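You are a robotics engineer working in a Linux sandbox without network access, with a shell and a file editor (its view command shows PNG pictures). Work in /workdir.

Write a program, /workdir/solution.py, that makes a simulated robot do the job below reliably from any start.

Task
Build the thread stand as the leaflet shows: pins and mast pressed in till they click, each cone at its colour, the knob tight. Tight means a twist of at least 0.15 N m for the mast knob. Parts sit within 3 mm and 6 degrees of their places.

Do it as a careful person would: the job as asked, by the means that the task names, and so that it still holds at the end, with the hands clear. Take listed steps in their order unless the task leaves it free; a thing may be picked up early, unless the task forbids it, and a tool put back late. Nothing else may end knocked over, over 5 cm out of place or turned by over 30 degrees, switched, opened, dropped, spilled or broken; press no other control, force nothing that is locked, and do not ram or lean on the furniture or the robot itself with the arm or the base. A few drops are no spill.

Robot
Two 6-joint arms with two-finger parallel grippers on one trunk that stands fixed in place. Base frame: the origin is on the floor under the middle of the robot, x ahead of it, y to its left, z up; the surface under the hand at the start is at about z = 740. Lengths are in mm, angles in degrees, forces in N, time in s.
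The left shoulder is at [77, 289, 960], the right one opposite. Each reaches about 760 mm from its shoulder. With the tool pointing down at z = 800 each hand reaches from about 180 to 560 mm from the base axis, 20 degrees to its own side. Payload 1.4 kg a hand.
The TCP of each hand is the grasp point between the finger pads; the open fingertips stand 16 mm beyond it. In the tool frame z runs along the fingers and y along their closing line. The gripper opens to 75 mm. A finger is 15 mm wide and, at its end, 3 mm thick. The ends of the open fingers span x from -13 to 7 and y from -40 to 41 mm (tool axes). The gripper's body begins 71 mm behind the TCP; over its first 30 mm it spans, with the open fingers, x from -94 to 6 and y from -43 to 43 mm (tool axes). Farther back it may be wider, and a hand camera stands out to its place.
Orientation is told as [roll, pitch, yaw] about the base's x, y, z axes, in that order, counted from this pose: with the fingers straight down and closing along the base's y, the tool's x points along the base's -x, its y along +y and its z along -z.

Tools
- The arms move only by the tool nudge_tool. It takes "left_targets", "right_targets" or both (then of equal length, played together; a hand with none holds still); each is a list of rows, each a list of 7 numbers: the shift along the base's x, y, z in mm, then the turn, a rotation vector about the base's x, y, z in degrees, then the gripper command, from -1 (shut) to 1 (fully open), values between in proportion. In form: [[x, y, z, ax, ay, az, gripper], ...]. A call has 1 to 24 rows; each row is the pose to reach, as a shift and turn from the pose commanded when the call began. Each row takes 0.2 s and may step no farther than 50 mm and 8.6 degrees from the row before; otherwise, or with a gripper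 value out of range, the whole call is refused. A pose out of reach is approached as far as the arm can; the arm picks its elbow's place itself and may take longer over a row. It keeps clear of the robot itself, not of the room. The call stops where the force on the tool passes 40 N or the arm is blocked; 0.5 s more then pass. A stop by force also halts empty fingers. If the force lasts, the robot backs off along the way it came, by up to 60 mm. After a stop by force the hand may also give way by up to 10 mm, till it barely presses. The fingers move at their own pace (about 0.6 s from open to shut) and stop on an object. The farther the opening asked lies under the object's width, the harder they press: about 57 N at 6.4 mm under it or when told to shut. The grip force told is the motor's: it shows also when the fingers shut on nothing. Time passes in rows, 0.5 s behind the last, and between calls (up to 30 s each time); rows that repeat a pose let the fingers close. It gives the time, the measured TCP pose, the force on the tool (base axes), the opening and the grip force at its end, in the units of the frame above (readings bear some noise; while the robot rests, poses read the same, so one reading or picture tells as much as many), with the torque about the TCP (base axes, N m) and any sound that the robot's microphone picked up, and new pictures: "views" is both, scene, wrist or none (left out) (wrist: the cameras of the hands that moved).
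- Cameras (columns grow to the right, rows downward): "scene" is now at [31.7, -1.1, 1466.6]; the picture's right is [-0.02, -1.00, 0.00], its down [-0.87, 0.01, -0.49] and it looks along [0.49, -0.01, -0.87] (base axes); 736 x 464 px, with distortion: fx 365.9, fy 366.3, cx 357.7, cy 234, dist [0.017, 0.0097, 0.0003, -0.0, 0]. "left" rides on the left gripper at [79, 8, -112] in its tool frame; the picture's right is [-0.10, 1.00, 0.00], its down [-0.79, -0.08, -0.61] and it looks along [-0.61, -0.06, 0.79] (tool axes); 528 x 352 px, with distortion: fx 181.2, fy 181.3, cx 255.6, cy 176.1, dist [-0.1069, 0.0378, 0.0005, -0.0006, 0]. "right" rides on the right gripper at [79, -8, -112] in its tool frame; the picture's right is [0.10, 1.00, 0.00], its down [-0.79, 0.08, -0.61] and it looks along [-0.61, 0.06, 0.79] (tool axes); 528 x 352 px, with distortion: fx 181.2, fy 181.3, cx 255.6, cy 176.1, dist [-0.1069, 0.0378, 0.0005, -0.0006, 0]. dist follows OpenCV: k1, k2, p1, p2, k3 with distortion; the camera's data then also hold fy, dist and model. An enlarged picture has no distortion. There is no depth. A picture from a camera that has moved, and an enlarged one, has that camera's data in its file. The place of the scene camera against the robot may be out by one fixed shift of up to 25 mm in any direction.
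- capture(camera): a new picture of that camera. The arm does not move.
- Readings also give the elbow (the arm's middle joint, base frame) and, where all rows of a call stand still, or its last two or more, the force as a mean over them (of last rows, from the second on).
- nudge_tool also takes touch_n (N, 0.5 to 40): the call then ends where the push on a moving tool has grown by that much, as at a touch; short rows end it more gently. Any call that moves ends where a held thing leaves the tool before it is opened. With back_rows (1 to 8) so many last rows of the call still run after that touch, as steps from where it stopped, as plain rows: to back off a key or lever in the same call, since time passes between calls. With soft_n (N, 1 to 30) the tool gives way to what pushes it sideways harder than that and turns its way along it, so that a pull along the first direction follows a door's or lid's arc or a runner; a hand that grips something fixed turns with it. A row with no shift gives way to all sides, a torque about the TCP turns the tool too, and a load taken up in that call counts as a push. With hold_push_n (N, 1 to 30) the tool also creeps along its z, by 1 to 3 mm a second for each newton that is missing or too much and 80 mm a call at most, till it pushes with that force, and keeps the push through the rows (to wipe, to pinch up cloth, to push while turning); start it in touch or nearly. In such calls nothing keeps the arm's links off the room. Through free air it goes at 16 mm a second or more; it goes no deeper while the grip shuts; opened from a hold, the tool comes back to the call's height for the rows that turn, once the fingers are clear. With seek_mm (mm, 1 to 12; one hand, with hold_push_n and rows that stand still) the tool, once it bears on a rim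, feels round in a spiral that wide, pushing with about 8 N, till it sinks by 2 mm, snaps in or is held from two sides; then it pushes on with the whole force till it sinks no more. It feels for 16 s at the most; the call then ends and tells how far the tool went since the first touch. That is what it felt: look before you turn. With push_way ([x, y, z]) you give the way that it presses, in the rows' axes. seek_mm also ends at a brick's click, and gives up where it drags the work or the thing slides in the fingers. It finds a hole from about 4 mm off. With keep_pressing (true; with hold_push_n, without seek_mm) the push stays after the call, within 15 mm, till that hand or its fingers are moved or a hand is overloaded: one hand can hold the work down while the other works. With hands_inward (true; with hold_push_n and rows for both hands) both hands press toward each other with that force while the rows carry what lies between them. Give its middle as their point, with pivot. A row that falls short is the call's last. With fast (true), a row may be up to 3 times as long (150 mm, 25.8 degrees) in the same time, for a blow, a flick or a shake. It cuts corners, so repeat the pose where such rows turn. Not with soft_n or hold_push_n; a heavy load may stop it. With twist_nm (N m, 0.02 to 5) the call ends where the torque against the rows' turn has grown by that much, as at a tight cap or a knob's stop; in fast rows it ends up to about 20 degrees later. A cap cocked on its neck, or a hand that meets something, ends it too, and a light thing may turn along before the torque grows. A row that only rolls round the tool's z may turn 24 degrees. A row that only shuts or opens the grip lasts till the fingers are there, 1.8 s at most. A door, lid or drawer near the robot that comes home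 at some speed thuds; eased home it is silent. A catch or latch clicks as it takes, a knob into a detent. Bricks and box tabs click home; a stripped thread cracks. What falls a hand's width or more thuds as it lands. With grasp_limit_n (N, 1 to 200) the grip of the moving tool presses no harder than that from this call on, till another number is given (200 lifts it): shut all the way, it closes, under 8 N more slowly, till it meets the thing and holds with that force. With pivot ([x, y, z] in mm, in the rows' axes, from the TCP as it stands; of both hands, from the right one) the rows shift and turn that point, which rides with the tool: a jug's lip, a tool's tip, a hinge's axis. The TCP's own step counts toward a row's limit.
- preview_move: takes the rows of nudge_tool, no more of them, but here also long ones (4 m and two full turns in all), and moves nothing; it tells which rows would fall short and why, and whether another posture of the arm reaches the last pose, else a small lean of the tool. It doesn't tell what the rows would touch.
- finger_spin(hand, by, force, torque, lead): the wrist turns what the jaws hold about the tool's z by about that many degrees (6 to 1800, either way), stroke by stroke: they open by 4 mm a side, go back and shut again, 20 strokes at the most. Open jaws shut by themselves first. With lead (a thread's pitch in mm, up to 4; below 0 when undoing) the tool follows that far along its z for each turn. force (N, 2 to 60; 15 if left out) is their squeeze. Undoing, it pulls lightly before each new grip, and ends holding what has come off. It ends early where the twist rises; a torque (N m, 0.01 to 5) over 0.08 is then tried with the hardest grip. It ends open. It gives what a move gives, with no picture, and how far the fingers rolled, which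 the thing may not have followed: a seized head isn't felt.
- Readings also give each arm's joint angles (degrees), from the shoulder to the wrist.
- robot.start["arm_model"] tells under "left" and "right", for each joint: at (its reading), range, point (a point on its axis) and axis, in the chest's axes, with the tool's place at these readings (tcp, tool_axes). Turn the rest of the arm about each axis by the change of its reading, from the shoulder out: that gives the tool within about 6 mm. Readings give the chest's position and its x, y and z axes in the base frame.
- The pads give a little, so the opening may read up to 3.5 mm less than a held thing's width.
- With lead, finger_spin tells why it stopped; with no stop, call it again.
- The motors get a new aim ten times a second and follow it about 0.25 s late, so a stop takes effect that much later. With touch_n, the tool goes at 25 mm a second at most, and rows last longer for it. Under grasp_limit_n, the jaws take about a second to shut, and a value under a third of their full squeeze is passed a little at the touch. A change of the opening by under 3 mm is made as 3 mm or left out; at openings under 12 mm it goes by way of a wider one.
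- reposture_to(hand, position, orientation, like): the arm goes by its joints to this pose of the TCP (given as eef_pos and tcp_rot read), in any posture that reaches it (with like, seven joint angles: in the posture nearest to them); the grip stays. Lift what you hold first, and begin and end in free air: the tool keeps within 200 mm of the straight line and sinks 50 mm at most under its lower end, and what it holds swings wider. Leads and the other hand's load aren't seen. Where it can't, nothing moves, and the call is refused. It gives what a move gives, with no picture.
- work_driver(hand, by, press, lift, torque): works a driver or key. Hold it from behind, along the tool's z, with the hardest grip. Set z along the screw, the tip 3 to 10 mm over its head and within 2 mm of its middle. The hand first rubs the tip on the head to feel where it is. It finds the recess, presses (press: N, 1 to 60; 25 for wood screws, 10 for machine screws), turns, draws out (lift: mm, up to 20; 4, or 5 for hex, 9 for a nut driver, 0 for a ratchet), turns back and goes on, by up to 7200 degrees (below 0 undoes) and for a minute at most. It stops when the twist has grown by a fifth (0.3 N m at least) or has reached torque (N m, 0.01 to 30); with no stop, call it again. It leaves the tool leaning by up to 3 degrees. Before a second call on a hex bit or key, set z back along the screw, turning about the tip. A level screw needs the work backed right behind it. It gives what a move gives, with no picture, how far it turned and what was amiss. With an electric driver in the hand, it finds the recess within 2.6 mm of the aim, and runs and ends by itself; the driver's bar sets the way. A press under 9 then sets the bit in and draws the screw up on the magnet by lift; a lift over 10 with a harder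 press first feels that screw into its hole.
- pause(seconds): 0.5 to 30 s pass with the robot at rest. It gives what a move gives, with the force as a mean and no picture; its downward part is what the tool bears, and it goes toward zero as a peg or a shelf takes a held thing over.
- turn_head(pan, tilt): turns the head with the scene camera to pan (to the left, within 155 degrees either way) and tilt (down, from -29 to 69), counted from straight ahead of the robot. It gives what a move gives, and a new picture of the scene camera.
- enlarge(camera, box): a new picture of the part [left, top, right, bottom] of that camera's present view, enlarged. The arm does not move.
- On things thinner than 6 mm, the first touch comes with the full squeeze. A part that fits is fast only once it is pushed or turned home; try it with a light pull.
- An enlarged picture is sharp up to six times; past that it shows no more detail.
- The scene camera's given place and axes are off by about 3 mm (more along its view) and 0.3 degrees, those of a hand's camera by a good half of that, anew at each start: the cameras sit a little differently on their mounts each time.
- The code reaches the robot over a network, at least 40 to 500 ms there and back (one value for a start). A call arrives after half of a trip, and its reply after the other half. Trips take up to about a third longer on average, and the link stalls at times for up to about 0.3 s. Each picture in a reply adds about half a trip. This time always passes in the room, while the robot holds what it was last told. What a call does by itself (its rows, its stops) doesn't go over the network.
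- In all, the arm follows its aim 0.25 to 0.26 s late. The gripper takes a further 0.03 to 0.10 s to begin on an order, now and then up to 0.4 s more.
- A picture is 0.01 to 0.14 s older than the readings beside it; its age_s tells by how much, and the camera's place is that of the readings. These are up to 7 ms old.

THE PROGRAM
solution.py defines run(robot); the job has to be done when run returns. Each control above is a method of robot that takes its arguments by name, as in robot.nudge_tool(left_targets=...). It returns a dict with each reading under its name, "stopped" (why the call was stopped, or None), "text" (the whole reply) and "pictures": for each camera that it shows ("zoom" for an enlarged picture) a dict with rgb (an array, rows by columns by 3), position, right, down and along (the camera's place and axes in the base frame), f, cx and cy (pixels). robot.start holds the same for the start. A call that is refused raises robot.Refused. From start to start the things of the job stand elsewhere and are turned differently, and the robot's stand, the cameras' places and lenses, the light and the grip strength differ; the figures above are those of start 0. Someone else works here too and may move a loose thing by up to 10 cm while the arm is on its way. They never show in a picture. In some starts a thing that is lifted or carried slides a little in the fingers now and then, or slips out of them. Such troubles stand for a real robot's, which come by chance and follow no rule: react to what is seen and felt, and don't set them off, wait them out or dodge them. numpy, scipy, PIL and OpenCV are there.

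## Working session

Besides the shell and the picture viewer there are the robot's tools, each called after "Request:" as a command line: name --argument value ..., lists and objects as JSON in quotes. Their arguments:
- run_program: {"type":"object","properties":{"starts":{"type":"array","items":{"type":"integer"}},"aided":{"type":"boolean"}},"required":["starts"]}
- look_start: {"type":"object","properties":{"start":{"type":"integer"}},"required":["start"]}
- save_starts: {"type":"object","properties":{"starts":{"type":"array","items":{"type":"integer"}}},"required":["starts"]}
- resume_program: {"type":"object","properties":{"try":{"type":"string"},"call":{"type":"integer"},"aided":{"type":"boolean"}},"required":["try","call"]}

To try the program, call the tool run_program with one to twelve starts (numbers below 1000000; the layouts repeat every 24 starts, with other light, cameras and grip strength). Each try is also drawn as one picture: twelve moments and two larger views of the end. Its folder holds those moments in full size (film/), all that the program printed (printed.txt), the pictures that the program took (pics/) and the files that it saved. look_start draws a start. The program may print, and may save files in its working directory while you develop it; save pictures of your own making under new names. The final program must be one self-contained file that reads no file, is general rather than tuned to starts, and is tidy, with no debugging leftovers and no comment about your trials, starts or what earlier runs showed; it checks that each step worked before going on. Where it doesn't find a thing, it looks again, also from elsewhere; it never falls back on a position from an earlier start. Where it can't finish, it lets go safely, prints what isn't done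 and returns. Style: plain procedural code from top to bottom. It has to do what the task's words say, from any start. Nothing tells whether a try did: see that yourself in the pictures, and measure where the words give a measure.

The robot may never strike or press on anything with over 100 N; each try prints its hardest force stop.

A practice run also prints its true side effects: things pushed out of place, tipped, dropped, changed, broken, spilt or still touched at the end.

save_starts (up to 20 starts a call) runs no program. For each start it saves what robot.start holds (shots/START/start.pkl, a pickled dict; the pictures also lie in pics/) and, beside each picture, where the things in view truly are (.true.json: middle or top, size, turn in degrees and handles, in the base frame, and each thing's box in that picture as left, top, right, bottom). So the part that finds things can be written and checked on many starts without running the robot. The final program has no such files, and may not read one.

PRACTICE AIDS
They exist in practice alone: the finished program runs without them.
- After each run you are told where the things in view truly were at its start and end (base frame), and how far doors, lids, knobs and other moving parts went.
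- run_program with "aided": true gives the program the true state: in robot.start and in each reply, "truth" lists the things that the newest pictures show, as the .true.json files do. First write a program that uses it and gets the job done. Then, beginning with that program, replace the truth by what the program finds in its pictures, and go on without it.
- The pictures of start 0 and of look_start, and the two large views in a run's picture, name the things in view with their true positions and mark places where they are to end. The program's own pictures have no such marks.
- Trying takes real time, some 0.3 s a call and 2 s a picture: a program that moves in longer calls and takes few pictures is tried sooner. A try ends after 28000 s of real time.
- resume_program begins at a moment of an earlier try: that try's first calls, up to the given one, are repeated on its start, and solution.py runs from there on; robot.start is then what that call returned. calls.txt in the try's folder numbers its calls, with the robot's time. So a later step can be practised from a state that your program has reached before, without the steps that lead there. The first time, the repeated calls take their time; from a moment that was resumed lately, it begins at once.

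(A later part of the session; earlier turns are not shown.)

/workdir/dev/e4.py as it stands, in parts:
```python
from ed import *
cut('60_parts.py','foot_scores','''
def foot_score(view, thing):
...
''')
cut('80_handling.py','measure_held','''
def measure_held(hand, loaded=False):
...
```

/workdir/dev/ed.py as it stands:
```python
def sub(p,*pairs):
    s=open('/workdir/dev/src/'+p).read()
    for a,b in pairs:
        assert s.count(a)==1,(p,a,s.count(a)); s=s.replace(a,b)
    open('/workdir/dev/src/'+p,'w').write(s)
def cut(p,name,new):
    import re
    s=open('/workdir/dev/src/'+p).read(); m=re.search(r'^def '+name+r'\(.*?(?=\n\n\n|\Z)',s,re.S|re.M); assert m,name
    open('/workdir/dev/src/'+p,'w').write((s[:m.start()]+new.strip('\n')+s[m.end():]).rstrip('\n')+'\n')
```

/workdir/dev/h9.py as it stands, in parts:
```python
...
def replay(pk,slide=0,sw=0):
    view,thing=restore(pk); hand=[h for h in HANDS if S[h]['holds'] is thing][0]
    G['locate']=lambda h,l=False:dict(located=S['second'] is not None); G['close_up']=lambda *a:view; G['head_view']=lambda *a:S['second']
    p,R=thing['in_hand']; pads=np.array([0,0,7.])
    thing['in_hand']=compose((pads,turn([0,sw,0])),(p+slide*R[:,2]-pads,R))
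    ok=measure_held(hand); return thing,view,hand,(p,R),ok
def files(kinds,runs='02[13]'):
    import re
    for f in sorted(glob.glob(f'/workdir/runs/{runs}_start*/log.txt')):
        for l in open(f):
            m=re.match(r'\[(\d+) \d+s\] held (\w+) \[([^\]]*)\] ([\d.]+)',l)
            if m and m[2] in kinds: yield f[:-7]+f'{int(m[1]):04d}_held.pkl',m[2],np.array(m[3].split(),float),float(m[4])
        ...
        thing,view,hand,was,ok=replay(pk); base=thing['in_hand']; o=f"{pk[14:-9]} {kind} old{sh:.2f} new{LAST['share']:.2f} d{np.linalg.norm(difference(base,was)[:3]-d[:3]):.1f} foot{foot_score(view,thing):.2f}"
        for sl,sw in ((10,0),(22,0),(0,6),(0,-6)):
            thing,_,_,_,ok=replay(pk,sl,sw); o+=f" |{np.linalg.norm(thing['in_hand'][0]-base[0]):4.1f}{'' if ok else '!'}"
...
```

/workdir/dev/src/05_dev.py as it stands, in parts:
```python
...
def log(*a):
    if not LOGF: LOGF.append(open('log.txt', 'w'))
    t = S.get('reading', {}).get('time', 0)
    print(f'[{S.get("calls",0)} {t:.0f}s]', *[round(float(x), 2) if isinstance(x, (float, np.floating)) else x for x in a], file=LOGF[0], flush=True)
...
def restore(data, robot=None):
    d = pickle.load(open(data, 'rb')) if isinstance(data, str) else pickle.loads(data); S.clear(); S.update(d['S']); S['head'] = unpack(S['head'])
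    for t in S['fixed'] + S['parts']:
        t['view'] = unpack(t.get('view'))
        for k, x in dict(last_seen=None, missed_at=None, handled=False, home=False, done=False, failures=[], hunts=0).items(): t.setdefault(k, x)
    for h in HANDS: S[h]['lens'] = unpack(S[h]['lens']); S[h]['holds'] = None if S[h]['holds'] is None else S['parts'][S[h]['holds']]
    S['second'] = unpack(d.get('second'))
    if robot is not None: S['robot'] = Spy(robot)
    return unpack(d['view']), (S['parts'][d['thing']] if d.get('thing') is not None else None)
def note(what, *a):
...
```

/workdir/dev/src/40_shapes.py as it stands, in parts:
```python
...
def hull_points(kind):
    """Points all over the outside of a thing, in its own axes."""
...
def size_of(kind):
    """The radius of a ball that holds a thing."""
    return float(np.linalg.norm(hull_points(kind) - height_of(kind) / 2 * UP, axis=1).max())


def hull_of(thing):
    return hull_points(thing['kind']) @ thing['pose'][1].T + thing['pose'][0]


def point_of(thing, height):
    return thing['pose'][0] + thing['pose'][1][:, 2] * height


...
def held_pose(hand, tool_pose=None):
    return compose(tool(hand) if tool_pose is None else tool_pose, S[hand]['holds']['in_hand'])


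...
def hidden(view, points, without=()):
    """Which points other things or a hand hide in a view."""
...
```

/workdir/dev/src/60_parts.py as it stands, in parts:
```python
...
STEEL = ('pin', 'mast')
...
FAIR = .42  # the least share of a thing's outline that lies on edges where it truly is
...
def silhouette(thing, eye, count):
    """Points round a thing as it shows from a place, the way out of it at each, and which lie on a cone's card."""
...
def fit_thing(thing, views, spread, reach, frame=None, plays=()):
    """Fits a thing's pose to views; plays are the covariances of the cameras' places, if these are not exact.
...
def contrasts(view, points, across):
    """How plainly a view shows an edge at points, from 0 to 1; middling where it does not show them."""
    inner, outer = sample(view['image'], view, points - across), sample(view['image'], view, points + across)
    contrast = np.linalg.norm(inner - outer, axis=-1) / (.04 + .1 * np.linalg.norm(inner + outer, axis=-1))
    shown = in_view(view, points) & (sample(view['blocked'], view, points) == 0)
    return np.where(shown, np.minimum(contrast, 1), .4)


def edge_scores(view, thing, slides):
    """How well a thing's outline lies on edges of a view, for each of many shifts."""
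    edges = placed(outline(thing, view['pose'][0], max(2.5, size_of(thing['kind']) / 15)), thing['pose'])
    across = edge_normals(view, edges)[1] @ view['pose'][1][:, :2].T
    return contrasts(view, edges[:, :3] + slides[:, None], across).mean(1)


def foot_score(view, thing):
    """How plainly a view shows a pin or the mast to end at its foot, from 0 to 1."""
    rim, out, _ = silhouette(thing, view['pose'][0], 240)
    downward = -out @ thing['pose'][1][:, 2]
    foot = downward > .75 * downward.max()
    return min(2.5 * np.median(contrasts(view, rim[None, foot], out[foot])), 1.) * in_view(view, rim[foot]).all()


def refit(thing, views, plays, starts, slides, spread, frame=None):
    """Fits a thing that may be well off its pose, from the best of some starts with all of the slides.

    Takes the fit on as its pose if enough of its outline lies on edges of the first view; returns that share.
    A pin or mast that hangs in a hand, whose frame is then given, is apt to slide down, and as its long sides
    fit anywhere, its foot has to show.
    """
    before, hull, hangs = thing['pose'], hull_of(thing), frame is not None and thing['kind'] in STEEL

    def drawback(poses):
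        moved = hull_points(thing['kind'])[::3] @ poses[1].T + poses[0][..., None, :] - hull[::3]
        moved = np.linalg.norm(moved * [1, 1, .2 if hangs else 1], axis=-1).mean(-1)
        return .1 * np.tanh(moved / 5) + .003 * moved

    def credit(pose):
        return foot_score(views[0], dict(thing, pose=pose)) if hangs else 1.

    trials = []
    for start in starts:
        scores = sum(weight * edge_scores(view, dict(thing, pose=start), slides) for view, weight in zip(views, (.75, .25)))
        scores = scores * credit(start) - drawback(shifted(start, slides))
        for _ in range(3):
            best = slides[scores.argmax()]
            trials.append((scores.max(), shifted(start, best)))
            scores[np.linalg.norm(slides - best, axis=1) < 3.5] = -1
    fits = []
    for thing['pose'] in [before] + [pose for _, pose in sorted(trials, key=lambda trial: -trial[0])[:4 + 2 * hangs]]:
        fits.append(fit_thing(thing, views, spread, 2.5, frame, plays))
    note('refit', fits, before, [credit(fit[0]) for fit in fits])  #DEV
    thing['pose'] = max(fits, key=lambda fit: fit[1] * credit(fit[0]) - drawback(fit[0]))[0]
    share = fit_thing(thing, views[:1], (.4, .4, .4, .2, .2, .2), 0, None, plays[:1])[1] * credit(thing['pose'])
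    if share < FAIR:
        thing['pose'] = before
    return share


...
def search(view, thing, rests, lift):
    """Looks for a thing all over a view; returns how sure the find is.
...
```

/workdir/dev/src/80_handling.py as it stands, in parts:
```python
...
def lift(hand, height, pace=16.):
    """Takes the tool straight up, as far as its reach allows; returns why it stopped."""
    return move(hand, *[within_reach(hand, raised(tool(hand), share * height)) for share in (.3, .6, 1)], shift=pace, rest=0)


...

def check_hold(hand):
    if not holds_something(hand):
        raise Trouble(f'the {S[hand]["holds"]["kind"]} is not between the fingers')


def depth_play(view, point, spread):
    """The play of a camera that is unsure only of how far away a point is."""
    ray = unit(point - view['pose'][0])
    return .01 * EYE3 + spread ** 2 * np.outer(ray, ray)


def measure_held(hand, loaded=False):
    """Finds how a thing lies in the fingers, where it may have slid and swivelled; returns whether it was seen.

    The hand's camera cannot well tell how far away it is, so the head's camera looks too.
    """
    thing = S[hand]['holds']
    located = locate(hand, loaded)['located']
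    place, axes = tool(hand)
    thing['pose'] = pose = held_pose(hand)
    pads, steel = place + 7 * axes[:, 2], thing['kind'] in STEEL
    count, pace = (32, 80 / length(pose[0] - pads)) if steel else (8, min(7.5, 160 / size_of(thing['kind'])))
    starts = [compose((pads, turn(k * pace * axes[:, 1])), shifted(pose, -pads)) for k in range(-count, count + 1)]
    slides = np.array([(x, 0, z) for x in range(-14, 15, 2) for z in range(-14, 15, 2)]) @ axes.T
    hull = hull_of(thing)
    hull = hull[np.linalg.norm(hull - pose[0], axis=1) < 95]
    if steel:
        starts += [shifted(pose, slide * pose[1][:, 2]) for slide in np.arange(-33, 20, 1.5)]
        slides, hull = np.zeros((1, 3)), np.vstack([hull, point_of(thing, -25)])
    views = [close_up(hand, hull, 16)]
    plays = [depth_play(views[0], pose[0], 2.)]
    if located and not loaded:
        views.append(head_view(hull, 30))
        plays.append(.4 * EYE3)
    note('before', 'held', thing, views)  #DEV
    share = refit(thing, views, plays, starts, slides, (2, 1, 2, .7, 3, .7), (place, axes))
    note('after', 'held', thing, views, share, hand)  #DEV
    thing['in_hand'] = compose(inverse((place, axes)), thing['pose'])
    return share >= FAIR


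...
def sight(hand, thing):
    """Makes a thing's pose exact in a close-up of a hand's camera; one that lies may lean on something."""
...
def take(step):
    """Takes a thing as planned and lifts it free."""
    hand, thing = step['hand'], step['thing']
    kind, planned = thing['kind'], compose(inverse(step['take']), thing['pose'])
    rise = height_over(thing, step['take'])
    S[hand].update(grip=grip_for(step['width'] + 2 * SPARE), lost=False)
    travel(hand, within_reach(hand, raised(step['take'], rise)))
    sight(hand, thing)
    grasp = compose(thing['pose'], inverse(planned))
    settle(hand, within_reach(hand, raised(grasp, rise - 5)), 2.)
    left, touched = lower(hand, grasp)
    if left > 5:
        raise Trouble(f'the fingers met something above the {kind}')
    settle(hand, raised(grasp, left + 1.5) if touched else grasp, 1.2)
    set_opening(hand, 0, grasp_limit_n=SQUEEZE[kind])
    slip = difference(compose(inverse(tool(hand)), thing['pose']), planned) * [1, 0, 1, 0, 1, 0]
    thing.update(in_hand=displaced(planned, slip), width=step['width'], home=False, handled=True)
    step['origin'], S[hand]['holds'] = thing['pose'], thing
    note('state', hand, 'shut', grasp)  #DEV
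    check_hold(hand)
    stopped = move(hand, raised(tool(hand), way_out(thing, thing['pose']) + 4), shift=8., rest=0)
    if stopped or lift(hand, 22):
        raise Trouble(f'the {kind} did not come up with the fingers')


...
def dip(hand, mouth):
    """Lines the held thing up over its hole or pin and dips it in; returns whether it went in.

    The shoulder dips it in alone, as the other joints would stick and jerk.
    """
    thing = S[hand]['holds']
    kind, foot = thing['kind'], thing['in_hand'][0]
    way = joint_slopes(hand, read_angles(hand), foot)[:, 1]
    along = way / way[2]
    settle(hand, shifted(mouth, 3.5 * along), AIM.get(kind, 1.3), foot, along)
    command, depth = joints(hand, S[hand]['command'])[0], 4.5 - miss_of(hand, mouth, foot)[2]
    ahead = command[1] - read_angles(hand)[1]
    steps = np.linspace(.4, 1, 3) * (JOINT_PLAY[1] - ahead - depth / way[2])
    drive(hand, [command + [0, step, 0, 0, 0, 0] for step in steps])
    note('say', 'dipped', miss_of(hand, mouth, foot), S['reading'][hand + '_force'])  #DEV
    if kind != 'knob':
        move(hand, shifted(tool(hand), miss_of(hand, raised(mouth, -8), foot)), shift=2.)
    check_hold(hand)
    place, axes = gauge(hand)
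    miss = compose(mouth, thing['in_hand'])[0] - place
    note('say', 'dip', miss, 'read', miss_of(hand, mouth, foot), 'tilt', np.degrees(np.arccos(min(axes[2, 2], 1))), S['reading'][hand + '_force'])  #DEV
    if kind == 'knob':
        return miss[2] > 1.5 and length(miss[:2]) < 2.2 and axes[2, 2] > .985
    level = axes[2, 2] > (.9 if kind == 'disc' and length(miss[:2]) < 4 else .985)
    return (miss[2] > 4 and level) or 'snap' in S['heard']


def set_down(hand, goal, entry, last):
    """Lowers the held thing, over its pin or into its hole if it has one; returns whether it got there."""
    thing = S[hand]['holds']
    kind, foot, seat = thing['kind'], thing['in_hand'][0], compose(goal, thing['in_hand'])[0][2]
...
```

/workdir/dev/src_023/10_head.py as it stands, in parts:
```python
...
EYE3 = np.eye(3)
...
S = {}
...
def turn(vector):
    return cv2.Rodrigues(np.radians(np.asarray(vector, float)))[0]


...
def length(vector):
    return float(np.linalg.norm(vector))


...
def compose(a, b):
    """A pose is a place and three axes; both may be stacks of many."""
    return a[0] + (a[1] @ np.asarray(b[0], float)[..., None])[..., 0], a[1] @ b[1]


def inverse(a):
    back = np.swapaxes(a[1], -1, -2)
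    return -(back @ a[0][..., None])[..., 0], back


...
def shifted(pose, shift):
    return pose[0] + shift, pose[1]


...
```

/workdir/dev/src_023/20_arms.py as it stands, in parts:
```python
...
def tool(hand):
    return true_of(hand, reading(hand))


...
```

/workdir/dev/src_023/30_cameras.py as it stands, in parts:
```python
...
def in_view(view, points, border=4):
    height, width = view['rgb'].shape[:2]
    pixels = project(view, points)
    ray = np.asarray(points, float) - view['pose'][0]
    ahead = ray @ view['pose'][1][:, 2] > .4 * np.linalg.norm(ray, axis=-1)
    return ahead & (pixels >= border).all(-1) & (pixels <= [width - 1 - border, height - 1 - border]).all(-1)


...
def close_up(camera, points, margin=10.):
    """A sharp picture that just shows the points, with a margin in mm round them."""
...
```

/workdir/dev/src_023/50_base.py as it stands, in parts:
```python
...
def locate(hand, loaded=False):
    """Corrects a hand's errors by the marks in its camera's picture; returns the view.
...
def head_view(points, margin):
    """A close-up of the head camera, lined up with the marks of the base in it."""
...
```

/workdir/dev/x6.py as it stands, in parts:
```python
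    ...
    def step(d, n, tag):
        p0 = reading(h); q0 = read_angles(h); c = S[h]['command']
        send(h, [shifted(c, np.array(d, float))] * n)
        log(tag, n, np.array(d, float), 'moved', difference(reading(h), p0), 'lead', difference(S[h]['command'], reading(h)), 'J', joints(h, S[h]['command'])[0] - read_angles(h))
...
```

View /workdir/dev/a.png

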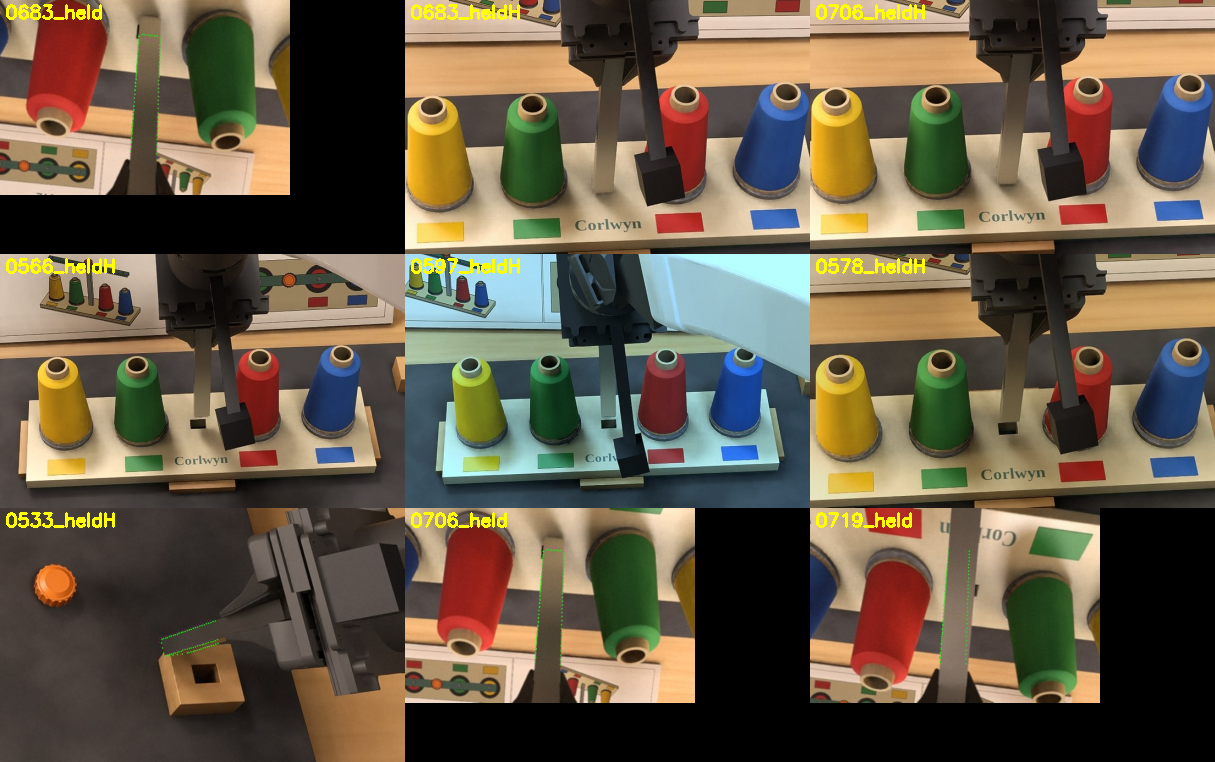

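```bash
cd /workdir/runs; python3 - <<'E'
import re,glob,numpy as np
for f in sorted(glob.glob('02[0-3]_start*/log.txt')):
    kind=None; L=open(f).read().split('\n')
    for i,l in enumerate(L):
        m=re.search(r'PLAN (\w+)',l)
        if m: kind=m[1]
        m=re.match(r'\[(\d+) \d+s\] say dip \[([^\]]*)\] read \[([^\]]*)\] tilt ([\d.]+) (.*)',l)
        if m and kind in('pin','mast'):
            d=np.array(m[2].split(),float)
            if d[2]<5.5 and not ('start45' in f and kind=='mast' and int(m[1])>705): 
                nxt=[x for x in L[i:i+14] if ' held ' in x or 'press' in x][:1]
                print(f[:11],m[1],kind,d,'read',m[3],'tilt',m[4],m[5],'|',re.sub(' +',' ',nxt[0])[11:70] if nxt else '')
E
```

```text
021_start28 91 pin [-0.1 -0.2  4.7] read  0.3 -0.2  5.4 tilt 0.53 [-3.3, -0.6, 4.7] | ress 2 right at [537.3 26.4 818. ] miss [-0.6 0.2 4.3 0.3 0
021_start31 93 pin [-0.5 -0.5  5.3] read -0.4 -0.1  6.  tilt 0.05 [-2.1, -0.8, 4.0] | ress 2 right at [585.2 18.3 819.7] miss [ 0.7 -0.9 3.3 0. -
021_start31 131 pin [-1.2 -0.   4.7] read -0.6  0.2  6.  tilt 0.23 [-1.4, -0.1, 4.3] | press 2 right at [581.3 -83.9 817.3] miss [ 0. 0.2 3.5 -0.1
021_start32 68 pin [-1.2 -0.2  4.5] read -1.1  0.6  5.6 tilt 0.27 [-1.6, -1.2, 4.9] | ress 2 right at [524.2 26.3 818.8] miss [ 0.6 -0.8 3.4 0.1 
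021_start32 101 pin [0.4 1.3 1.1] read 0.8 0.4 2.7 tilt 0.68 [-4.4, -2.3, 9.7] | held pin [ 0.8 -0.2 -0.9 0.3 0.7 -0.2] 0.98 ev 1.0 w 6.8
021_start44 65 pin [-0.3 -0.4  4.2] read  0.2 -0.8  4.5 tilt 0.51 [-1.4, -0.7, 4.4] | ess 2 right at [477.3 28.5 821.5] miss [0.1 0.6 3.6 0.1 0.2
021_start44 129 pin [1.8 1.1 0.1] read 2.2 1.9 2.2 tilt 0.62 [-7.0, -1.5, 17.8] | held pin [ 0.2 0.3 -0.8 -0. 0.4 0. ] 1.0 ev 1.0 w 6.8
021_start61 89 pin [-6.  -5.  -0.2] read -4.7 -6.1  0.8 tilt 1.87 [-0.6, -0.6, 10.2] | eld pin [ 0.6 0.3 0.1 -0.1 0.1 0.1] 0.96 ev 0.97 w 6.9
023_start39 62 pin [-0.3  0.3  5.2] read 0.9 0.2 6.3 tilt 0.74 [-1.3, -0.5, 4.6] | ess 2 right at [472.4 25. 818.4] miss [-1.3 1.1 1.1 -0. 0.2
023_start39 93 pin [-3.7 -1.3  0.6] read -2.3 -1.4  2.9 tilt 0.35 [-2.9, -2.0, 11.7] | eld pin [ 0.7 -0.3 -0.9 0. 1.1 -0. ] 0.94 ev 1.0 w 6.9
023_start39 167 pin [-0.5  1.7  0.4] read 0.7 0.1 2.  tilt 0.54 [-3.3, -0.6, 19.0] | held pin [ 0.2 -0.1 -0.5 0.1 0.3 -0. ] 0.91 ev 0.95 w 6.9
023_start45 63 pin [-0.8 -0.1  4.4] read -0.5  0.   4.3 tilt 0.3 [-0.3, 0.0, 3.4] | ess 2 right at [552. 34.7 820.2] miss [-0.3 -0.1 4.8 0.5 -0
023_start45 701 mast [-3.7 -1.1  1.7] read -3.6 -1.4  1.6 tilt 1.24 [5.8, 1.5, 36.1] |  held mast [-1.5 -0.1 0.8 -0.2 -0.9 -0. ] 0.9 ev 0.82 w 13.
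023_start52 67 pin [-1.6 -1.4  4.7] read -1.3 -1.   5.1 tilt 0.44 [0.3, -0.4, 1.8] | ess 2 right at [537.4 66.5 817.6] miss [ 0.4 0.8 3.6 0.5 -0
023_start55 92 pin [-0.   0.1  5.3] read  0.5 -0.2  7.  tilt 0.19 [-4.8, -2.8, 3.2] | ress 2 right at [578.9 20.6 819.1] miss [-1.2 0.7 2.7 -0.1 
023_start55 124 pin [-2.2  1.   1.8] read -0.9 -1.   3.  tilt 0.3 [-4.5, -1.7, 8.2] | held pin [ 0.5 0.2 -1.9 0.1 3.7 -0.1] 0.96 ev 0.99 w 6.8
023_start55 139 pin [-0.6 -0.4  4.5] read 0.2 0.4 6.5 tilt 0.49 [-2.9, -1.8, 5.1] | press 2 right at [582.2 -81.3 818.1] miss [-0.7 0.4 2.4 0.2
023_start55 608 mast [-1.2 -0.   4.1] read -0.1 -0.6  3.9 tilt 0.21 [-0.8, -0.1, 0.7] | press 2 right at [581.4 -28.7 871.3] miss [-0.3 0.1 3.7 0.1
023_start56 133 pin [-1.1 -0.4  5. ] read -0.7 -0.5  5.7 tilt 0.37 [-0.8, 0.2, 3.5] | press 2 right at [ 554.5 -146.6 818.7] miss [ 0.3 0.3 1.6 0
023_start56 161 pin [0.3 0.7 1.1] read 1.1 0.6 2.9 tilt 0.86 [-7.8, -1.6, 16.5] | held pin [ 0.4 -0.2 -0.4 -0. 0.2 0. ] 1.0 ev 0.96 w 7.0
023_start56 173 pin [-0.9 -0.3  4.7] read -1.2 -0.9  5.6 tilt 0.38 [-4.3, -0.3, 3.6] | press 2 right at [ 552.8 -216.7 819.3] miss [ 0.2 0.5 3. 0.
023_start67 60 pin [-0.2 -0.3  5.3] read -0.2  0.   5.7 tilt 0.53 [-1.7, -1.3, 2.8] | ess 2 right at [530. 36.8 820.6] miss [-0. 0.2 3.5 0.2 -0.1
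023_start67 133 pin [0.2 0.4 4.7] read  0.2 -0.   5.2 tilt 0.96 [-2.2, 0.1, 4.1] | press 2 right at [ 530. -136.6 822.6] miss [-0.1 0. 3.1 -0.
023_start68 63 pin [-1.8  0.8  0.2] read -0.2 -0.1  2.2 tilt 0.35 [-2.0, -1.6, 14.8] | ld pin [ 1.3 0.3 -1.4 -0.1 2.8 0.1] 0.83 ev 0.95 w 6.7
023_start68 107 pin [-1.5  0.1  0.1] read -0.7 -0.1  2.  tilt 0.16 [-3.3, -2.9, 12.6] | held pin [ 1.9 0.2 -1.3 0.2 0.7 -0.1] 0.96 ev 0.99 w 6.7
023_start68 122 pin [-0.5 -0.7  0.5] read -0.7 -0.   2.2 tilt 0.34 [-4.3, -3.1, 12.6] | held pin [ 2.7 -0.9 -1.5 0.1 2.6 -0. ] 1.0 ev 0.99 w 6.7
023_start68 134 pin [0.8 0.9 5. ] read 0.8 1.4 6.5 tilt 1.18 [-4.8, -3.5, 4.8] | press 2 right at [475.1 -34.3 819.2] miss [-1.1 -1. 2.5 -0.
023_start85 99 pin [0.2 0.  4.3] read  0.6 -0.4  5.  tilt 0.26 [-2.2, -2.1, 4.7] | press 2 right at [432.8 113.4 822.9] miss [-0.2 -0.2 4.2 0.
023_start85 160 pin [-0.5 -0.4  5.4] read 0.3 0.  5.6 tilt 0.72 [-1.2, -0.1, 3.2] | press 2 right at [430.3 -60. 820.7] miss [-0.6 0.2 3.4 -0. 
023_start85 544 mast [0.7 1.  0.4] read  1.2 -1.1  2.2 tilt 0.81 [-2.7, -3.6, 12.1] | held mast [ 0.7 -0.5 -1.4 -0.1 1.1 -0.2] 0.97 ev None w 9.1
```

```bash
cd /workdir/dev; cat > /tmp/e.py <<'E'
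from ed import *
cut('60_parts.py','refit','''
def refit(thing, views, plays, starts, slides, spread, frame=None):
    """Fits a thing that may be well off its pose, from the best of some starts with all of the slides.

    Takes the fit on as its pose if enough of its outline lies on edges of the first view; returns that share.
    A pin or mast in a hand, whose frame is then given, has to show its foot, as its long sides fit anywhere.
    """
    before, hull = thing['pose'], hull_of(thing)

    def drawback(poses):
        moved = hull_points(thing['kind'])[::3] @ poses[1].T + poses[0][..., None, :] - hull[::3]
        moved = np.linalg.norm(moved, axis=-1).mean(-1)
        return .1 * np.tanh(moved / 5) + .003 * moved

    def credit(pose):
        return foot_score(views[0], dict(thing, pose=pose)) if frame and thing['kind'] in STEEL else 1.

    trials = []
    for start in starts:
        scores = sum(weight * edge_scores(view, dict(thing, pose=start), slides) for view, weight in zip(views, (.75, .25)))
        scores = scores * credit(start) - drawback(shifted(start, slides))
        for _ in slides[:3]:
            best = slides[scores.argmax()]
            trials.append((scores.max(), shifted(start, best)))
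            scores[np.linalg.norm(slides - best, axis=1) < 3.5] = -1
    fits = []
    for thing['pose'] in [before] + [pose for _, pose in sorted(trials, key=lambda trial: -trial[0])[:5]]:
        fits.append(fit_thing(thing, views, spread, 2.5, frame, plays))
    note('refit', fits, before, [credit(fit[0]) for fit in fits])  #DEV
    thing['pose'] = max(fits, key=lambda fit: fit[1] * credit(fit[0]) - drawback(fit[0]))[0]
    share = fit_thing(thing, views[:1], (.4, .4, .4, .2, .2, .2), 0, None, plays[:1])[1] * credit(thing['pose'])
    if share < FAIR:
        thing['pose'] = before
    return share
''')
cut('80_handling.py','measure_held','''
def ways_to_slip(thing, place, axes):
    """How a thing may have moved in the fingers of a tool: groups of poses, each with shifts to try, the likelier first.

    From the hand a slide of a pin or the mast looks like a swivel; but these swivel far only when they are bumped.
    """
    pose, pads, still = thing['pose'], place + 7 * axes[:, 2], np.zeros((1, 3))

    def swivelled(count, pace):
        return [compose((pads, turn(k * pace * axes[:, 1])), shifted(pose, -pads)) for k in range(-count, count + 1)]

    if thing['kind'] not in STEEL:
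        slides = np.array([(x, 0, z) for x in range(-14, 15, 2) for z in range(-14, 15, 2)]) @ axes.T
        return [(swivelled(8, min(7.5, 160 / size_of(thing['kind']))), slides)]
    pace = 80 / length(pose[0] - pads)
    groups = [[shifted(pose, slide * pose[1][:, 2]) for slide in np.arange(-33, 20, 1.5)], swivelled(32, pace)]
    return [(starts, still) for starts in (swivelled(2, pace), *groups[::-1 if thing['bumped'] else 1])]


def measure_held(hand, loaded=False):
    """Finds how a thing lies in the fingers, where it may have slid and swivelled; returns whether it was seen.

    The hand's camera cannot well tell how far away it is, so the head's camera looks too.
    """
    thing = S[hand]['holds']
    located = locate(hand, loaded)['located']
    frame = tool(hand)
    thing['pose'] = pose = held_pose(hand)
    hull = np.vstack([hull_of(thing), point_of(thing, -25 * (thing['kind'] in STEEL))])
    hull = hull[np.linalg.norm(hull - pose[0], axis=1) < 95]
    views = [close_up(hand, hull, 16)]
    plays = [depth_play(views[0], pose[0], 2.)]
    if located and not loaded:
        views.append(head_view(hull, 30))
        plays.append(.4 * EYE3)
    note('before', 'held', thing, views)  #DEV
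    fits = []
    for starts, slides in ways_to_slip(thing, *frame):
        share = refit(thing, views, plays, starts, slides, (2, 1, 2, .7, 3, .7), frame)
        fits.append((share, thing['pose']))
        thing['pose'] = pose
        if share > .75:
            break
    share, thing['pose'] = max(fits, key=lambda fit: fit[0])
    note('after', 'held', thing, views, share, hand)  #DEV
    note('say', 'groups', [round(fit[0], 2) for fit in fits]) if len(fits) > 1 else None  #DEV
    thing['in_hand'] = compose(inverse(frame), thing['pose'])
    return share >= FAIR
''')
sub('80_handling.py',("width=step['width'], home=False, handled=True)","width=step['width'], home=False, handled=True, bumped=False)"),
("""    level = axes[2, 2] > (.9 if kind == 'disc' and length(miss[:2]) < 4 else .985)
""","""    level = axes[2, 2] > (.9 if kind == 'disc' and length(miss[:2]) < 4 else .985)
    if kind in STEEL and level and miss[2] < -1.5 and S['reading'][hand + '_force'][2] > 8:
        # Its foot already stands beside the hole, so it lies farther along the camera's line of sight.
        ray = foot - S[hand]['mount'][0]
        thing['in_hand'] = shifted(thing['in_hand'], ray * miss[2] / (tool(hand)[1] @ ray)[2])
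        note('say', 'foot is lower', miss[2])  #DEV
"""),
("""        check_hold(hand)
        lift(hand, goal[0][2] + entry + 20 - tool(hand)[0][2], 8.)
""","""        check_hold(hand)
        thing['bumped'] = True
        lift(hand, goal[0][2] + entry + 20 - tool(hand)[0][2], 8.)
"""))
E
PYTHONPATH=. python3 /tmp/e.py
sed -i "s/done=False, failures=\[\], hunts=0).items(): t.setdefault/done=False, failures=[], hunts=0, bumped=False).items(): t.setdefault/" src/05_dev.py
python3 - <<'E'
s=open('/workdir/dev/h9.py').read()
s=s.replace("    ok=measure_held(hand)","    thing['bumped']=bool(sw)\n    ok=measure_held(hand)").replace("((10,0),(22,0),(0,6),(0,-6))","((6,0),(10,0),(22,0),(0,6),(0,-6))")
open('/workdir/dev/h9.py','w').write(s)
E
(python3 h9.py pin > h9p.txt &) ; time python3 h9.py mast; sleep 100; cat h9p.txt
```

```text
021_start28/0546 mast old0.96 new0.99 d0.1 foot1.00 | 5.3 | 1.7 | 4.2 | 6.8 | 0.0
021_start31/0591 mast old0.89 new0.87 d0.0 foot1.00 | 5.6 | 2.6 | 2.6 | 7.5 | 0.8
021_start43/0595 mast old0.99 new0.99 d0.0 foot1.00 | 5.6 | 9.6 | 2.0 |10.5 | 1.4
021_start44/0583 mast old0.96 new0.97 d0.2 foot1.00 | 6.1 | 1.0 | 1.0 | 6.3 | 1.4
023_start39/0631 mast old0.98 new0.95 d0.1 foot1.00 | 5.5 | 0.3 | 0.3 | 5.7 | 0.9
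023_start45/0683 mast old0.86 new0.95 d19.6 foot1.00 | 0.0 | 0.6 |60.6 |24.2 |24.8
023_start45/0706 mast old0.90 new0.78 d8.0 foot1.00 | 9.3 | 9.8 | 8.1 | 1.0 | 0.6
023_start45/0719 mast old0.66 new0.14 d0.4 foot0.19 | 6.0! |10.0! |22.0! |10.9! |10.9!
023_start45/0744 mast old0.62 new0.09 d0.4 foot0.13 | 6.0! |10.0! |22.0! |10.9! |10.9!
023_start52/0566 mast old0.96 new0.94 d0.8 foot1.00 | 5.7 |10.1 | 2.3 | 9.3 | 1.2
023_start55/0597 mast old0.94 new0.92 d0.1 foot1.00 | 6.1 | 3.7 | 3.7 | 5.4 | 1.6
023_start56/0645 mast old0.98 new0.98 d0.0 foot1.00 | 5.9 | 0.9 | 0.8 | 9.8 | 2.0
023_start67/0557 mast old1.00 new0.94 d0.9 foot1.00 | 4.9 | 9.1 | 2.2 | 9.9 | 1.5
023_start68/0578 mast old1.00 new0.99 d0.3 foot1.00 | 5.0 | 0.2 | 0.2 | 9.9 | 0.5
023_start85/0533 mast old1.00 new0.99 d0.0 foot1.00 | 3.3 | 0.2 | 0.3 | 1.2 | 3.4
023_start85/0549 mast old0.97 new0.97 d0.1 foot1.00 | 0.0 |12.3 |21.2 | 0.2 | 2.0
021_start28/0053 pin old0.90 new0.88 d0.0 foot1.00 | 6.4 | 0.2 | 0.2 | 0.3 | 3.4
021_start28/0083 pin old0.93 new0.93 d0.2 foot1.00 | 1.4 | 0.4 | 0.4 | 0.6 | 0.9
021_start28/0115 pin old0.91 new0.89 d0.1 foot1.00 | 1.3 | 0.6 | 0.6 | 0.5 | 0.1
021_start28/0142 pin old0.98 new0.98 d0.2 foot1.00 | 2.1 | 0.1 | 0.2 | 1.2 | 0.1
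021_start31/0054 pin old0.94 new0.94 d0.6 foot1.00 | 0.6 | 0.4 | 0.4 | 2.7 | 0.6
021_start31/0086 pin old0.96 new0.96 d0.1 foot1.00 | 1.3 | 0.2 | 0.0 | 0.5 | 0.3
021_start31/0121 pin old0.98 new0.93 d0.2 foot1.00 | 1.9 | 0.0 | 0.0 | 0.0 | 0.7
021_start31/0160 pin old0.84 new0.84 d0.0 foot1.00 | 0.3 | 0.1 | 0.2 | 0.4 | 0.1
021_start32/0058 pin old0.94 new0.94 d0.1 foot1.00 | 1.9 | 0.1 | 0.1 | 0.7 | 0.6
021_start32/0093 pin old0.82 new0.82 d0.1 foot1.00 | 1.4 | 0.6 | 0.6 | 0.1 | 0.1
021_start32/0106 pin old0.98 new0.98 d0.2 foot1.00 | 1.7 | 0.2 | 0.1 | 0.1 | 0.4
021_start32/0140 pin old1.00 new0.93 d1.4 foot1.00 | 2.4 | 1.0 | 1.9 | 0.5 | 0.1
021_start32/0172 pin old0.93 new0.91 d0.2 foot1.00 | 1.8 | 0.4 | 0.4 | 0.4 | 0.0
021_start43/0056 pin old0.93 new0.96 d0.2 foot1.00 | 2.0 | 0.8 | 0.8 | 1.0 | 0.6
021_start43/0089 pin old0.98 new0.98 d0.0 foot1.00 | 2.2 | 3.0 | 1.5 | 0.3 | 0.2
021_start43/0125 pin old0.98 new1.00 d0.9 foot1.00 | 2.1 | 0.9 | 0.9 | 0.5 | 0.2
021_start43/0153 pin old0.96 new0.96 d0.5 foot1.00 | 2.1 | 0.7 | 0.7 | 0.6 | 0.1
021_start44/0054 pin old0.88 new0.88 d0.1 foot1.00 | 1.5 | 0.1 | 0.1 | 0.1 | 0.0
021_start44/0086 pin old0.96 new0.96 d0.1 foot1.00 | 1.6 | 0.2 | 0.1 | 0.1 | 0.1
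021_start44/0120 pin old0.96 new0.94 d0.1 foot1.00 | 1.8 | 0.2 | 0.2 | 0.1 | 0.1
021_start44/0134 pin old1.00 new0.98 d0.2 foot1.00 | 1.3 | 0.1 | 0.1 | 0.4 | 0.3
021_start44/0166 pin old0.96 new0.96 d0.1 foot1.00 | 1.4 | 1.5 | 1.5 | 0.0 | 0.0
021_start61/0054 pin old0.92 new0.94 d0.1 foot1.00 | 4.6 | 0.1 | 0.1 | 0.7 | 1.0
021_start61/0081 pin old0.94 new0.98 d1.1 foot1.00 | 5.6 | 0.3 | 0.3 | 0.7 | 3.2
021_start61/0094 pin old0.96 new0.96 d0.0 foot1.00 | 7.0 | 0.5 | 0.5 | 1.6 | 2.1
021_start61/0131 pin old0.85 new0.85 d0.1 foot1.00 | 0.9 | 0.2 | 0.4 | 0.0 | 1.4
021_start61/0162 pin old0.89 new0.86 d0.1 foot1.00 | 2.3 | 0.3 | 0.2 | 0.1 | 0.2
023_start39/0055 pin old0.94 new0.92 d0.4 foot1.00 | 1.6 | 0.2 | 0.5 | 0.7 | 0.1
023_start39/0085 pin old0.90 new0.92 d0.2 foot1.00 | 1.6 | 0.7 | 1.0 | 0.1 | 0.0
023_start39/0098 pin old0.94 new0.88 d0.2 foot1.00 | 1.7 | 0.1 | 1.2 | 0.3 | 0.1
023_start39/0131 pin old0.91 new0.91 d0.1 foot1.00 | 0.7 | 0.1 | 0.2 | 0.1 | 0.5
023_start39/0160 pin old0.93 new0.91 d0.1 foot1.00 | 2.0 | 1.7 | 1.7 | 0.0 | 0.0
023_start39/0172 pin old0.91 new0.93 d0.1 foot1.00 | 1.6 | 0.3 | 0.2 | 0.6 | 0.2
023_start45/0053 pin old0.94 new0.94 d0.2 foot1.00 | 2.6 | 0.1 | 0.1 | 1.2 | 0.0
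023_start45/0088 pin old0.96 new0.92 d0.5 foot1.00 | 1.6 | 1.3 | 1.0 | 0.5 | 0.0
023_start45/0119 pin old0.98 new0.96 d0.3 foot1.00 | 2.0 | 0.2 | 0.2 | 0.2 | 0.8
023_start45/0145 pin old0.91 new0.91 d0.1 foot1.00 | 1.4 | 0.5 | 0.1 | 0.1 | 0.4
023_start52/0057 pin old0.96 new0.98 d0.5 foot1.00 | 5.8 | 0.2 | 0.2 | 0.7 | 3.7
023_start52/0096 pin old0.94 new0.96 d0.4 foot1.00 | 1.9 | 0.0 | 0.0 | 0.1 | 0.5
023_start52/0129 pin old0.83 new0.83 d0.1 foot1.00 | 1.2 | 0.6 | 0.6 | 0.3 | 0.1
023_start52/0161 pin old0.91 new0.91 d0.1 foot1.00 | 2.2 | 0.3 | 0.3 | 0.9 | 0.5
023_start55/0053 pin old1.00 new1.00 d0.1 foot1.00 | 0.0 | 0.2 | 0.2 | 3.3 | 2.7
023_start55/0083 pin old1.00 new0.98 d0.0 foot1.00 | 0.5 | 0.2 | 0.8 | 0.4 | 1.5
023_start55/0117 pin old0.92 new0.94 d0.2 foot1.00 | 2.1 | 2.0 | 2.0 | 0.9 | 0.7
023_start55/0129 pin old0.96 new0.89 d0.2 foot1.00 | 2.5 | 0.5 | 0.1 | 1.5 | 1.9
023_start55/0163 pin old0.98 new0.94 d0.0 foot1.00 | 1.7 | 0.0 | 0.1 | 0.3 | 0.1
023_start56/0055 pin old0.89 new0.91 d0.1 foot1.00 | 1.5 | 0.6 | 0.5 | 0.3 | 0.9
023_start56/0093 pin old0.98 new0.96 d0.6 foot1.00 | 1.4 | 0.1 | 0.0 | 0.1 | 0.8
023_start56/0126 pin old0.96 new0.96 d0.4 foot1.00 | 2.3 | 0.8 | 0.8 | 0.6 | 0.1
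023_start56/0153 pin old0.98 new0.98 d1.0 foot1.00 | 1.5 | 0.5 | 0.3 | 0.6 | 0.0
023_start56/0166 pin old1.00 new1.00 d0.0 foot1.00 | 2.6 | 0.3 | 0.1 | 0.5 | 0.4
023_start67/0053 pin old0.98 new1.00 d0.0 foot1.00 | 2.0 | 0.2 | 0.2 | 0.5 | 0.7
023_start67/0084 pin old0.91 new0.89 d1.1 foot1.00 | 1.8 | 0.1 | 0.2 | 0.5 | 0.7
023_start67/0123 pin old0.98 new0.94 d0.1 foot1.00 | 1.1 | 0.2 | 0.2 | 0.1 | 0.7
023_start67/0156 pin old0.93 new0.96 d0.7 foot1.00 | 1.4 | 0.7 | 1.1 | 0.4 | 0.1
023_start68/0056 pin old0.87 new0.85 d0.3 foot1.00 | 1.3 | 0.3 | 0.3 | 0.3 | 0.3
023_start68/0068 pin old0.83 new0.85 d0.1 foot1.00 | 1.5 | 0.2 | 0.2 | 0.4 | 0.1
023_start68/0100 pin old1.00 new0.98 d0.1 foot1.00 | 1.4 | 0.4 | 0.4 | 0.5 | 0.5
023_start68/0112 pin old0.96 new0.96 d0.1 foot1.00 | 1.6 | 0.3 | 1.1 | 0.4 | 0.4
023_start68/0127 pin old1.00 new1.00 d0.2 foot1.00 | 0.2 | 0.4 | 0.4 | 1.0 | 0.0
023_start68/0158 pin old0.98 new0.98 d0.0 foot1.00 | 1.7 | 0.3 | 0.6 | 0.3 | 0.2
023_start68/0185 pin old1.00 new0.98 d0.2 foot1.00 | 0.6 | 0.7 | 0.7 | 0.0 | 0.3
023_start85/0061 pin old0.92 new0.96 d1.5 foot1.00 | 3.2 | 0.7 | 0.7 | 0.1 | 5.6
023_start85/0088 pin old0.96 new0.98 d0.6 foot1.00 | 6.1 | 2.1 | 2.1 | 1.8 | 1.5
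023_start85/0122 pin old0.89 new0.91 d0.2 foot1.00 | 6.5 | 0.4 | 0.4 | 0.8 | 0.3
023_start85/0152 pin old0.91 new0.91 d0.1 foot1.00 | 1.9 | 0.3 | 0.2 | 0.5 | 0.0
real	0m37.722s
user	0m37.469s
sys	0m0.072s
```

```bash
cd /workdir/dev; cat > /tmp/t.py <<'E'
import sys; sys.path.insert(0,'/workdir/dev')
from h9 import *
for pk,kind,d,sh in list(files(['mast']))+list(files(['pin']))[::4]:
    if 'start45' in pk and kind=='mast' and int(pk[-13:-9])>710: continue
    thing,view,hand,was,ok=replay(pk)
    rim, out, _ = silhouette(thing, view['pose'][0], 240)
    ax=thing['pose'][1][:,2]; downward = -out @ ax
    foot = downward > .75 * downward.max()
    st=np.median(contrasts(view, rim[foot]+np.arange(-15,26,1.5)[:,None,None]*ax, out[foot]),1)
    print(pk[14:-9],kind,''.join('%3d'%min(99,100*s) for s in st))
E
python3 /tmp/t.py
```

```text
021_start28/0546 mast  99 99 99 97 99 47 57 49 16 99 99 99 99  7  6  8  2  5 11  5  3 11 11  5  7  5 11  8
021_start31/0591 mast  37 37 35 95 99 99  7  4  3 19 99 16 34 10  6 13 11  9 12 15 16 16 14 15 14 15 14 13
021_start43/0595 mast  99 31 38 31 23 25 99 99 41 88 90 48 17  7  3  3  3  5  2  2  7  5  1  4  4  5  2  2
021_start44/0583 mast  99 37 87 99 99 55 44 31 28 99 99 99 99 33  6  9  3  7  6  7  4  7  8  6  5  6  6  4
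023_start39/0631 mast  99 99 29 99 99 99 36 99 99 99 99 99 15  7  6  4  2  6  3  7  4  7  6  6  4  3  5  4
023_start45/0683 mast  40 19 24 32 36 39 45 64 97 27 99 99 35 13  5  5  4  4  2  1  2  4  4  7  6  7 11  8
023_start45/0706 mast  36 35 36 35 31 28 48 59 64 25 99 96 35 11  7  3  5  4  6  5  4  7  7 15  7 12 15 12
023_start52/0566 mast  60 99 99 58 35 17  8 99 99 83 99 91 30  3  3  4  2  4  3  3  2  2  3  2  3  4  5  8
023_start55/0597 mast  28 44 47 34 27 99 99 44  6 17 99 51 28  8  4  7 10  8  9 11 14 14 12 16 19 20 14 16
023_start56/0645 mast  99 99 99 99 95 43 37 21 17 99 99 99 51  7  6  7  3  3  5  2  5  3  5  4  5  9  4 10
023_start67/0557 mast  99 99 40 25 11 18 99 99 99 50 63 41 12  5  4  6  6  4  5  3  7  8  2  5  3  4  6  5
023_start68/0578 mast  99 16 99 99 86 72 60 28 33 99 99 99 14  5  4  3  3  2  3  3  4  3  3 11 10  7  9  6
023_start85/0533 mast  21 16 16 20 14 26 11 14 15 58 99 99 18  8  9  7  6  6  7 13  8  9  5  8  8  8 11 12
023_start85/0549 mast   9 17 16  9 10  8 17 34 37 42 99 99 27 14  7 14 14 13 44 99 99 99 99 99 33 11 18 18
021_start28/0053 pin  99 71 99 99 21  2  3  2  6 29 99 34  7 11 17 14  8 12  8  7  7  4 11  7 10 10 12 17
021_start31/0054 pin  13 99 88 99 99  9  3  2  4 38 99 38  8  4 12  9 11  7  8 14 13 16 19 11  7  9 10 11
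021_start32/0058 pin  99 55 91 99 68  6  3  2  2 46 99 68 12 14 19 23 16 14  9 11  8 17 15  9 10 13 10 11
021_start32/0172 pin  99 13 13 10  7  7  3  5  5 71 99 73 19 22 23 21 14 24 29 28 18 15 15 14  8 15 17 24
021_start43/0153 pin  92 99 99 15 25 23  9  2  4 71 99 66  4  7  3  3  9 12 10 18 16 14 11  9  8  7 12  6
021_start44/0134 pin  63 76 99 99 14  4  4  5  3 73 99 76 22 11  6 20 16 18 20 25 22 11 28 28 15 16 14 14
021_start61/0094 pin  99 99  9  5  7  6  3  3  3 48 99 32  5  4  3  5  3  5  8  6  9  7 12 12 11 14 12  7
023_start39/0085 pin  99 99 99 99 99 92 21  3  3 87 99 77 25 22 11 15 19 27 15 23 14 10 13  9  7 19  9  9
023_start39/0172 pin  99 99 12  9  8  4  3  4  3 85 99 96  8 13 14  6 10 18 17  8  8 16 17 17 13 15 13 17
023_start45/0145 pin  99 99 99 17 11 11  6  2  4 68 99 65  9  9 13 11 16 16 14 16 11 12 13 12 12 10 15 22
023_start52/0161 pin  99 12  3  8  5  1  2  2  3 71 99 87 14 22 32 37 33 24 23 22 29 22 24 21 17 14  8 22
023_start55/0129 pin  83 99 99 99 18  5  2  3  2 53 99 51 15 16 13 16 27 28 31 23 23 20 17 16 14 20 30 19
023_start56/0126 pin  20 48 99 99 75 12 12  8  7 77 99 74  5 13 20 24 20 14 16 18 15 14 10 13 18 12 15  8
023_start67/0084 pin  99 16  5  5  9  4  3  4  4 73 99 83 19 20 13 17 16 15 18 17 17 17 16 22 17 23 22 29
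023_start68/0068 pin  27 35 55 99 99 10  3  1  7 74 99 75 11 15 23 31 23 30 22 23 21 26 19 14 15 19 19 26
023_start68/0158 pin  53 99 99  9  7  3  6  6  4 57 99 57  8 15 13 17 20 16 20 18 17 13 16 16 14 15 16 18
023_start85/0122 pin  46 87 99 99  8  5  8  8  5 61 99 48  5  3  4  7  9  7  8  5  8  7  6  4  5  7  7 13
```

```bash
cd /workdir/dev; cat > /tmp/e.py <<'E'
from ed import *
cut('60_parts.py','foot_score','''
def foot_score(view, thing):
    """How plainly a view shows a pin or the mast to end at its foot and not above it, from 0 to 1."""
    rim, out, _ = silhouette(thing, view['pose'][0], 240)
    axis = thing['pose'][1][:, 2]
    foot = out @ axis < .75 * (out @ axis).min()
    if not in_view(view, rim[foot]).all():
        return 0.
    if hidden(view, rim[foot], [thing]).mean() > .5:
        return .85
    heights = np.r_[0, np.arange(5, 18, 1.5)]
    steps = np.median(contrasts(view, rim[foot] + heights[:, None, None] * axis, out[foot]), 1)
    return min(2.5 * steps[0], 1.) * min(1.5 - steps[1:].max(), 1.)
''')
E
PYTHONPATH=. python3 /tmp/e.py; (python3 h9.py pin > h9p.txt &) ; time python3 h9.py mast; sleep 95; awk '{print}' h9p.txt | sed 's/|/ /g' | awk '{gsub("d","",$5); gsub("foot","",$6); if ($5>1 || $6<1 || $8>3 || $9>3 || $10>4 || $11>4) print}'; wc -l h9p.txt
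```

```text
021_start28/0546 mast old0.96 new0.99 d0.1 foot1.00 | 5.3 | 2.2 | 4.2 | 0.0 | 0.0
021_start31/0591 mast old0.89 new0.91 d1.6 foot1.00 | 4.0 | 1.0 | 1.0 | 9.8 | 2.5
021_start43/0595 mast old0.99 new0.99 d0.0 foot1.00 | 5.6 | 9.6 | 2.0 | 3.2 | 1.4
021_start44/0583 mast old0.96 new0.97 d0.2 foot1.00 | 6.1 | 1.0 | 1.0 | 0.4 | 1.4
023_start39/0631 mast old0.98 new0.95 d0.1 foot1.00 | 5.5 | 0.3 | 0.3 | 5.7 | 0.9
023_start45/0683 mast old0.86 new0.95 d19.6 foot1.00 | 0.0 | 0.6 |60.6 |24.2 | 6.1
023_start45/0706 mast old0.90 new0.93 d9.2 foot1.00 | 0.0 | 0.5 | 1.2 |17.0 | 9.9
023_start45/0719 mast old0.66 new0.56 d0.0 foot0.85 | 0.0 | 0.5 | 0.5 |11.4 |10.9
023_start45/0744 mast old0.62 new0.56 d27.0 foot0.85 | 0.0 |37.1 |49.1 |28.5 |13.7
023_start52/0566 mast old0.96 new0.94 d0.8 foot1.00 | 5.7 |10.1 | 2.3 | 2.2 | 1.2
023_start55/0597 mast old0.94 new0.78 d0.1 foot1.00 | 6.1 | 3.7 | 3.7 | 0.0 | 1.6
023_start56/0645 mast old0.98 new0.98 d0.0 foot1.00 | 5.9 | 0.9 | 0.8 | 0.3 | 2.0
023_start67/0557 mast old1.00 new0.94 d0.9 foot1.00 | 4.9 | 9.1 | 2.2 | 2.9 | 1.5
023_start68/0578 mast old1.00 new0.99 d0.3 foot1.00 | 5.0 | 0.2 | 0.2 | 0.4 | 0.5
023_start85/0533 mast old1.00 new0.99 d0.0 foot1.00 | 3.3 | 8.6 | 0.3 | 1.2 | 3.4
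023_start85/0549 mast old0.97 new0.83 d0.1 foot0.85 | 5.0 | 9.3 |21.2 | 0.2 | 2.0
021_start28/0053 pin old0.90 new0.88 0.0 1.00 6.4 0.2 0.2 5.7 3.4
021_start31/0054 pin old0.94 new0.94 0.6 1.00 0.6 0.4 0.4 5.0 0.6
021_start32/0140 pin old1.00 new0.93 1.4 1.00 2.4 2.4 1.9 0.5 0.1
021_start61/0081 pin old0.94 new0.98 1.1 1.00 5.6 0.3 0.3 0.7 3.2
021_start61/0131 pin old0.85 new0.85 0.1 1.00 0.9 0.2 0.4 6.6 1.4
023_start55/0117 pin old0.92 new0.87 1.0 1.00 1.2 1.1 1.1 0.8 1.6
023_start56/0153 pin old0.98 new0.98 1.0 1.00 1.5 0.5 0.3 0.6 0.0
023_start67/0084 pin old0.91 new0.89 1.1 1.00 1.8 0.9 0.2 0.5 0.7
023_start85/0061 pin old0.92 new0.96 1.5 1.00 3.2 0.7 0.7 0.1 5.6
66 h9p.txt
real	0m43.672s
user	0m43.288s
sys	0m0.104s
```

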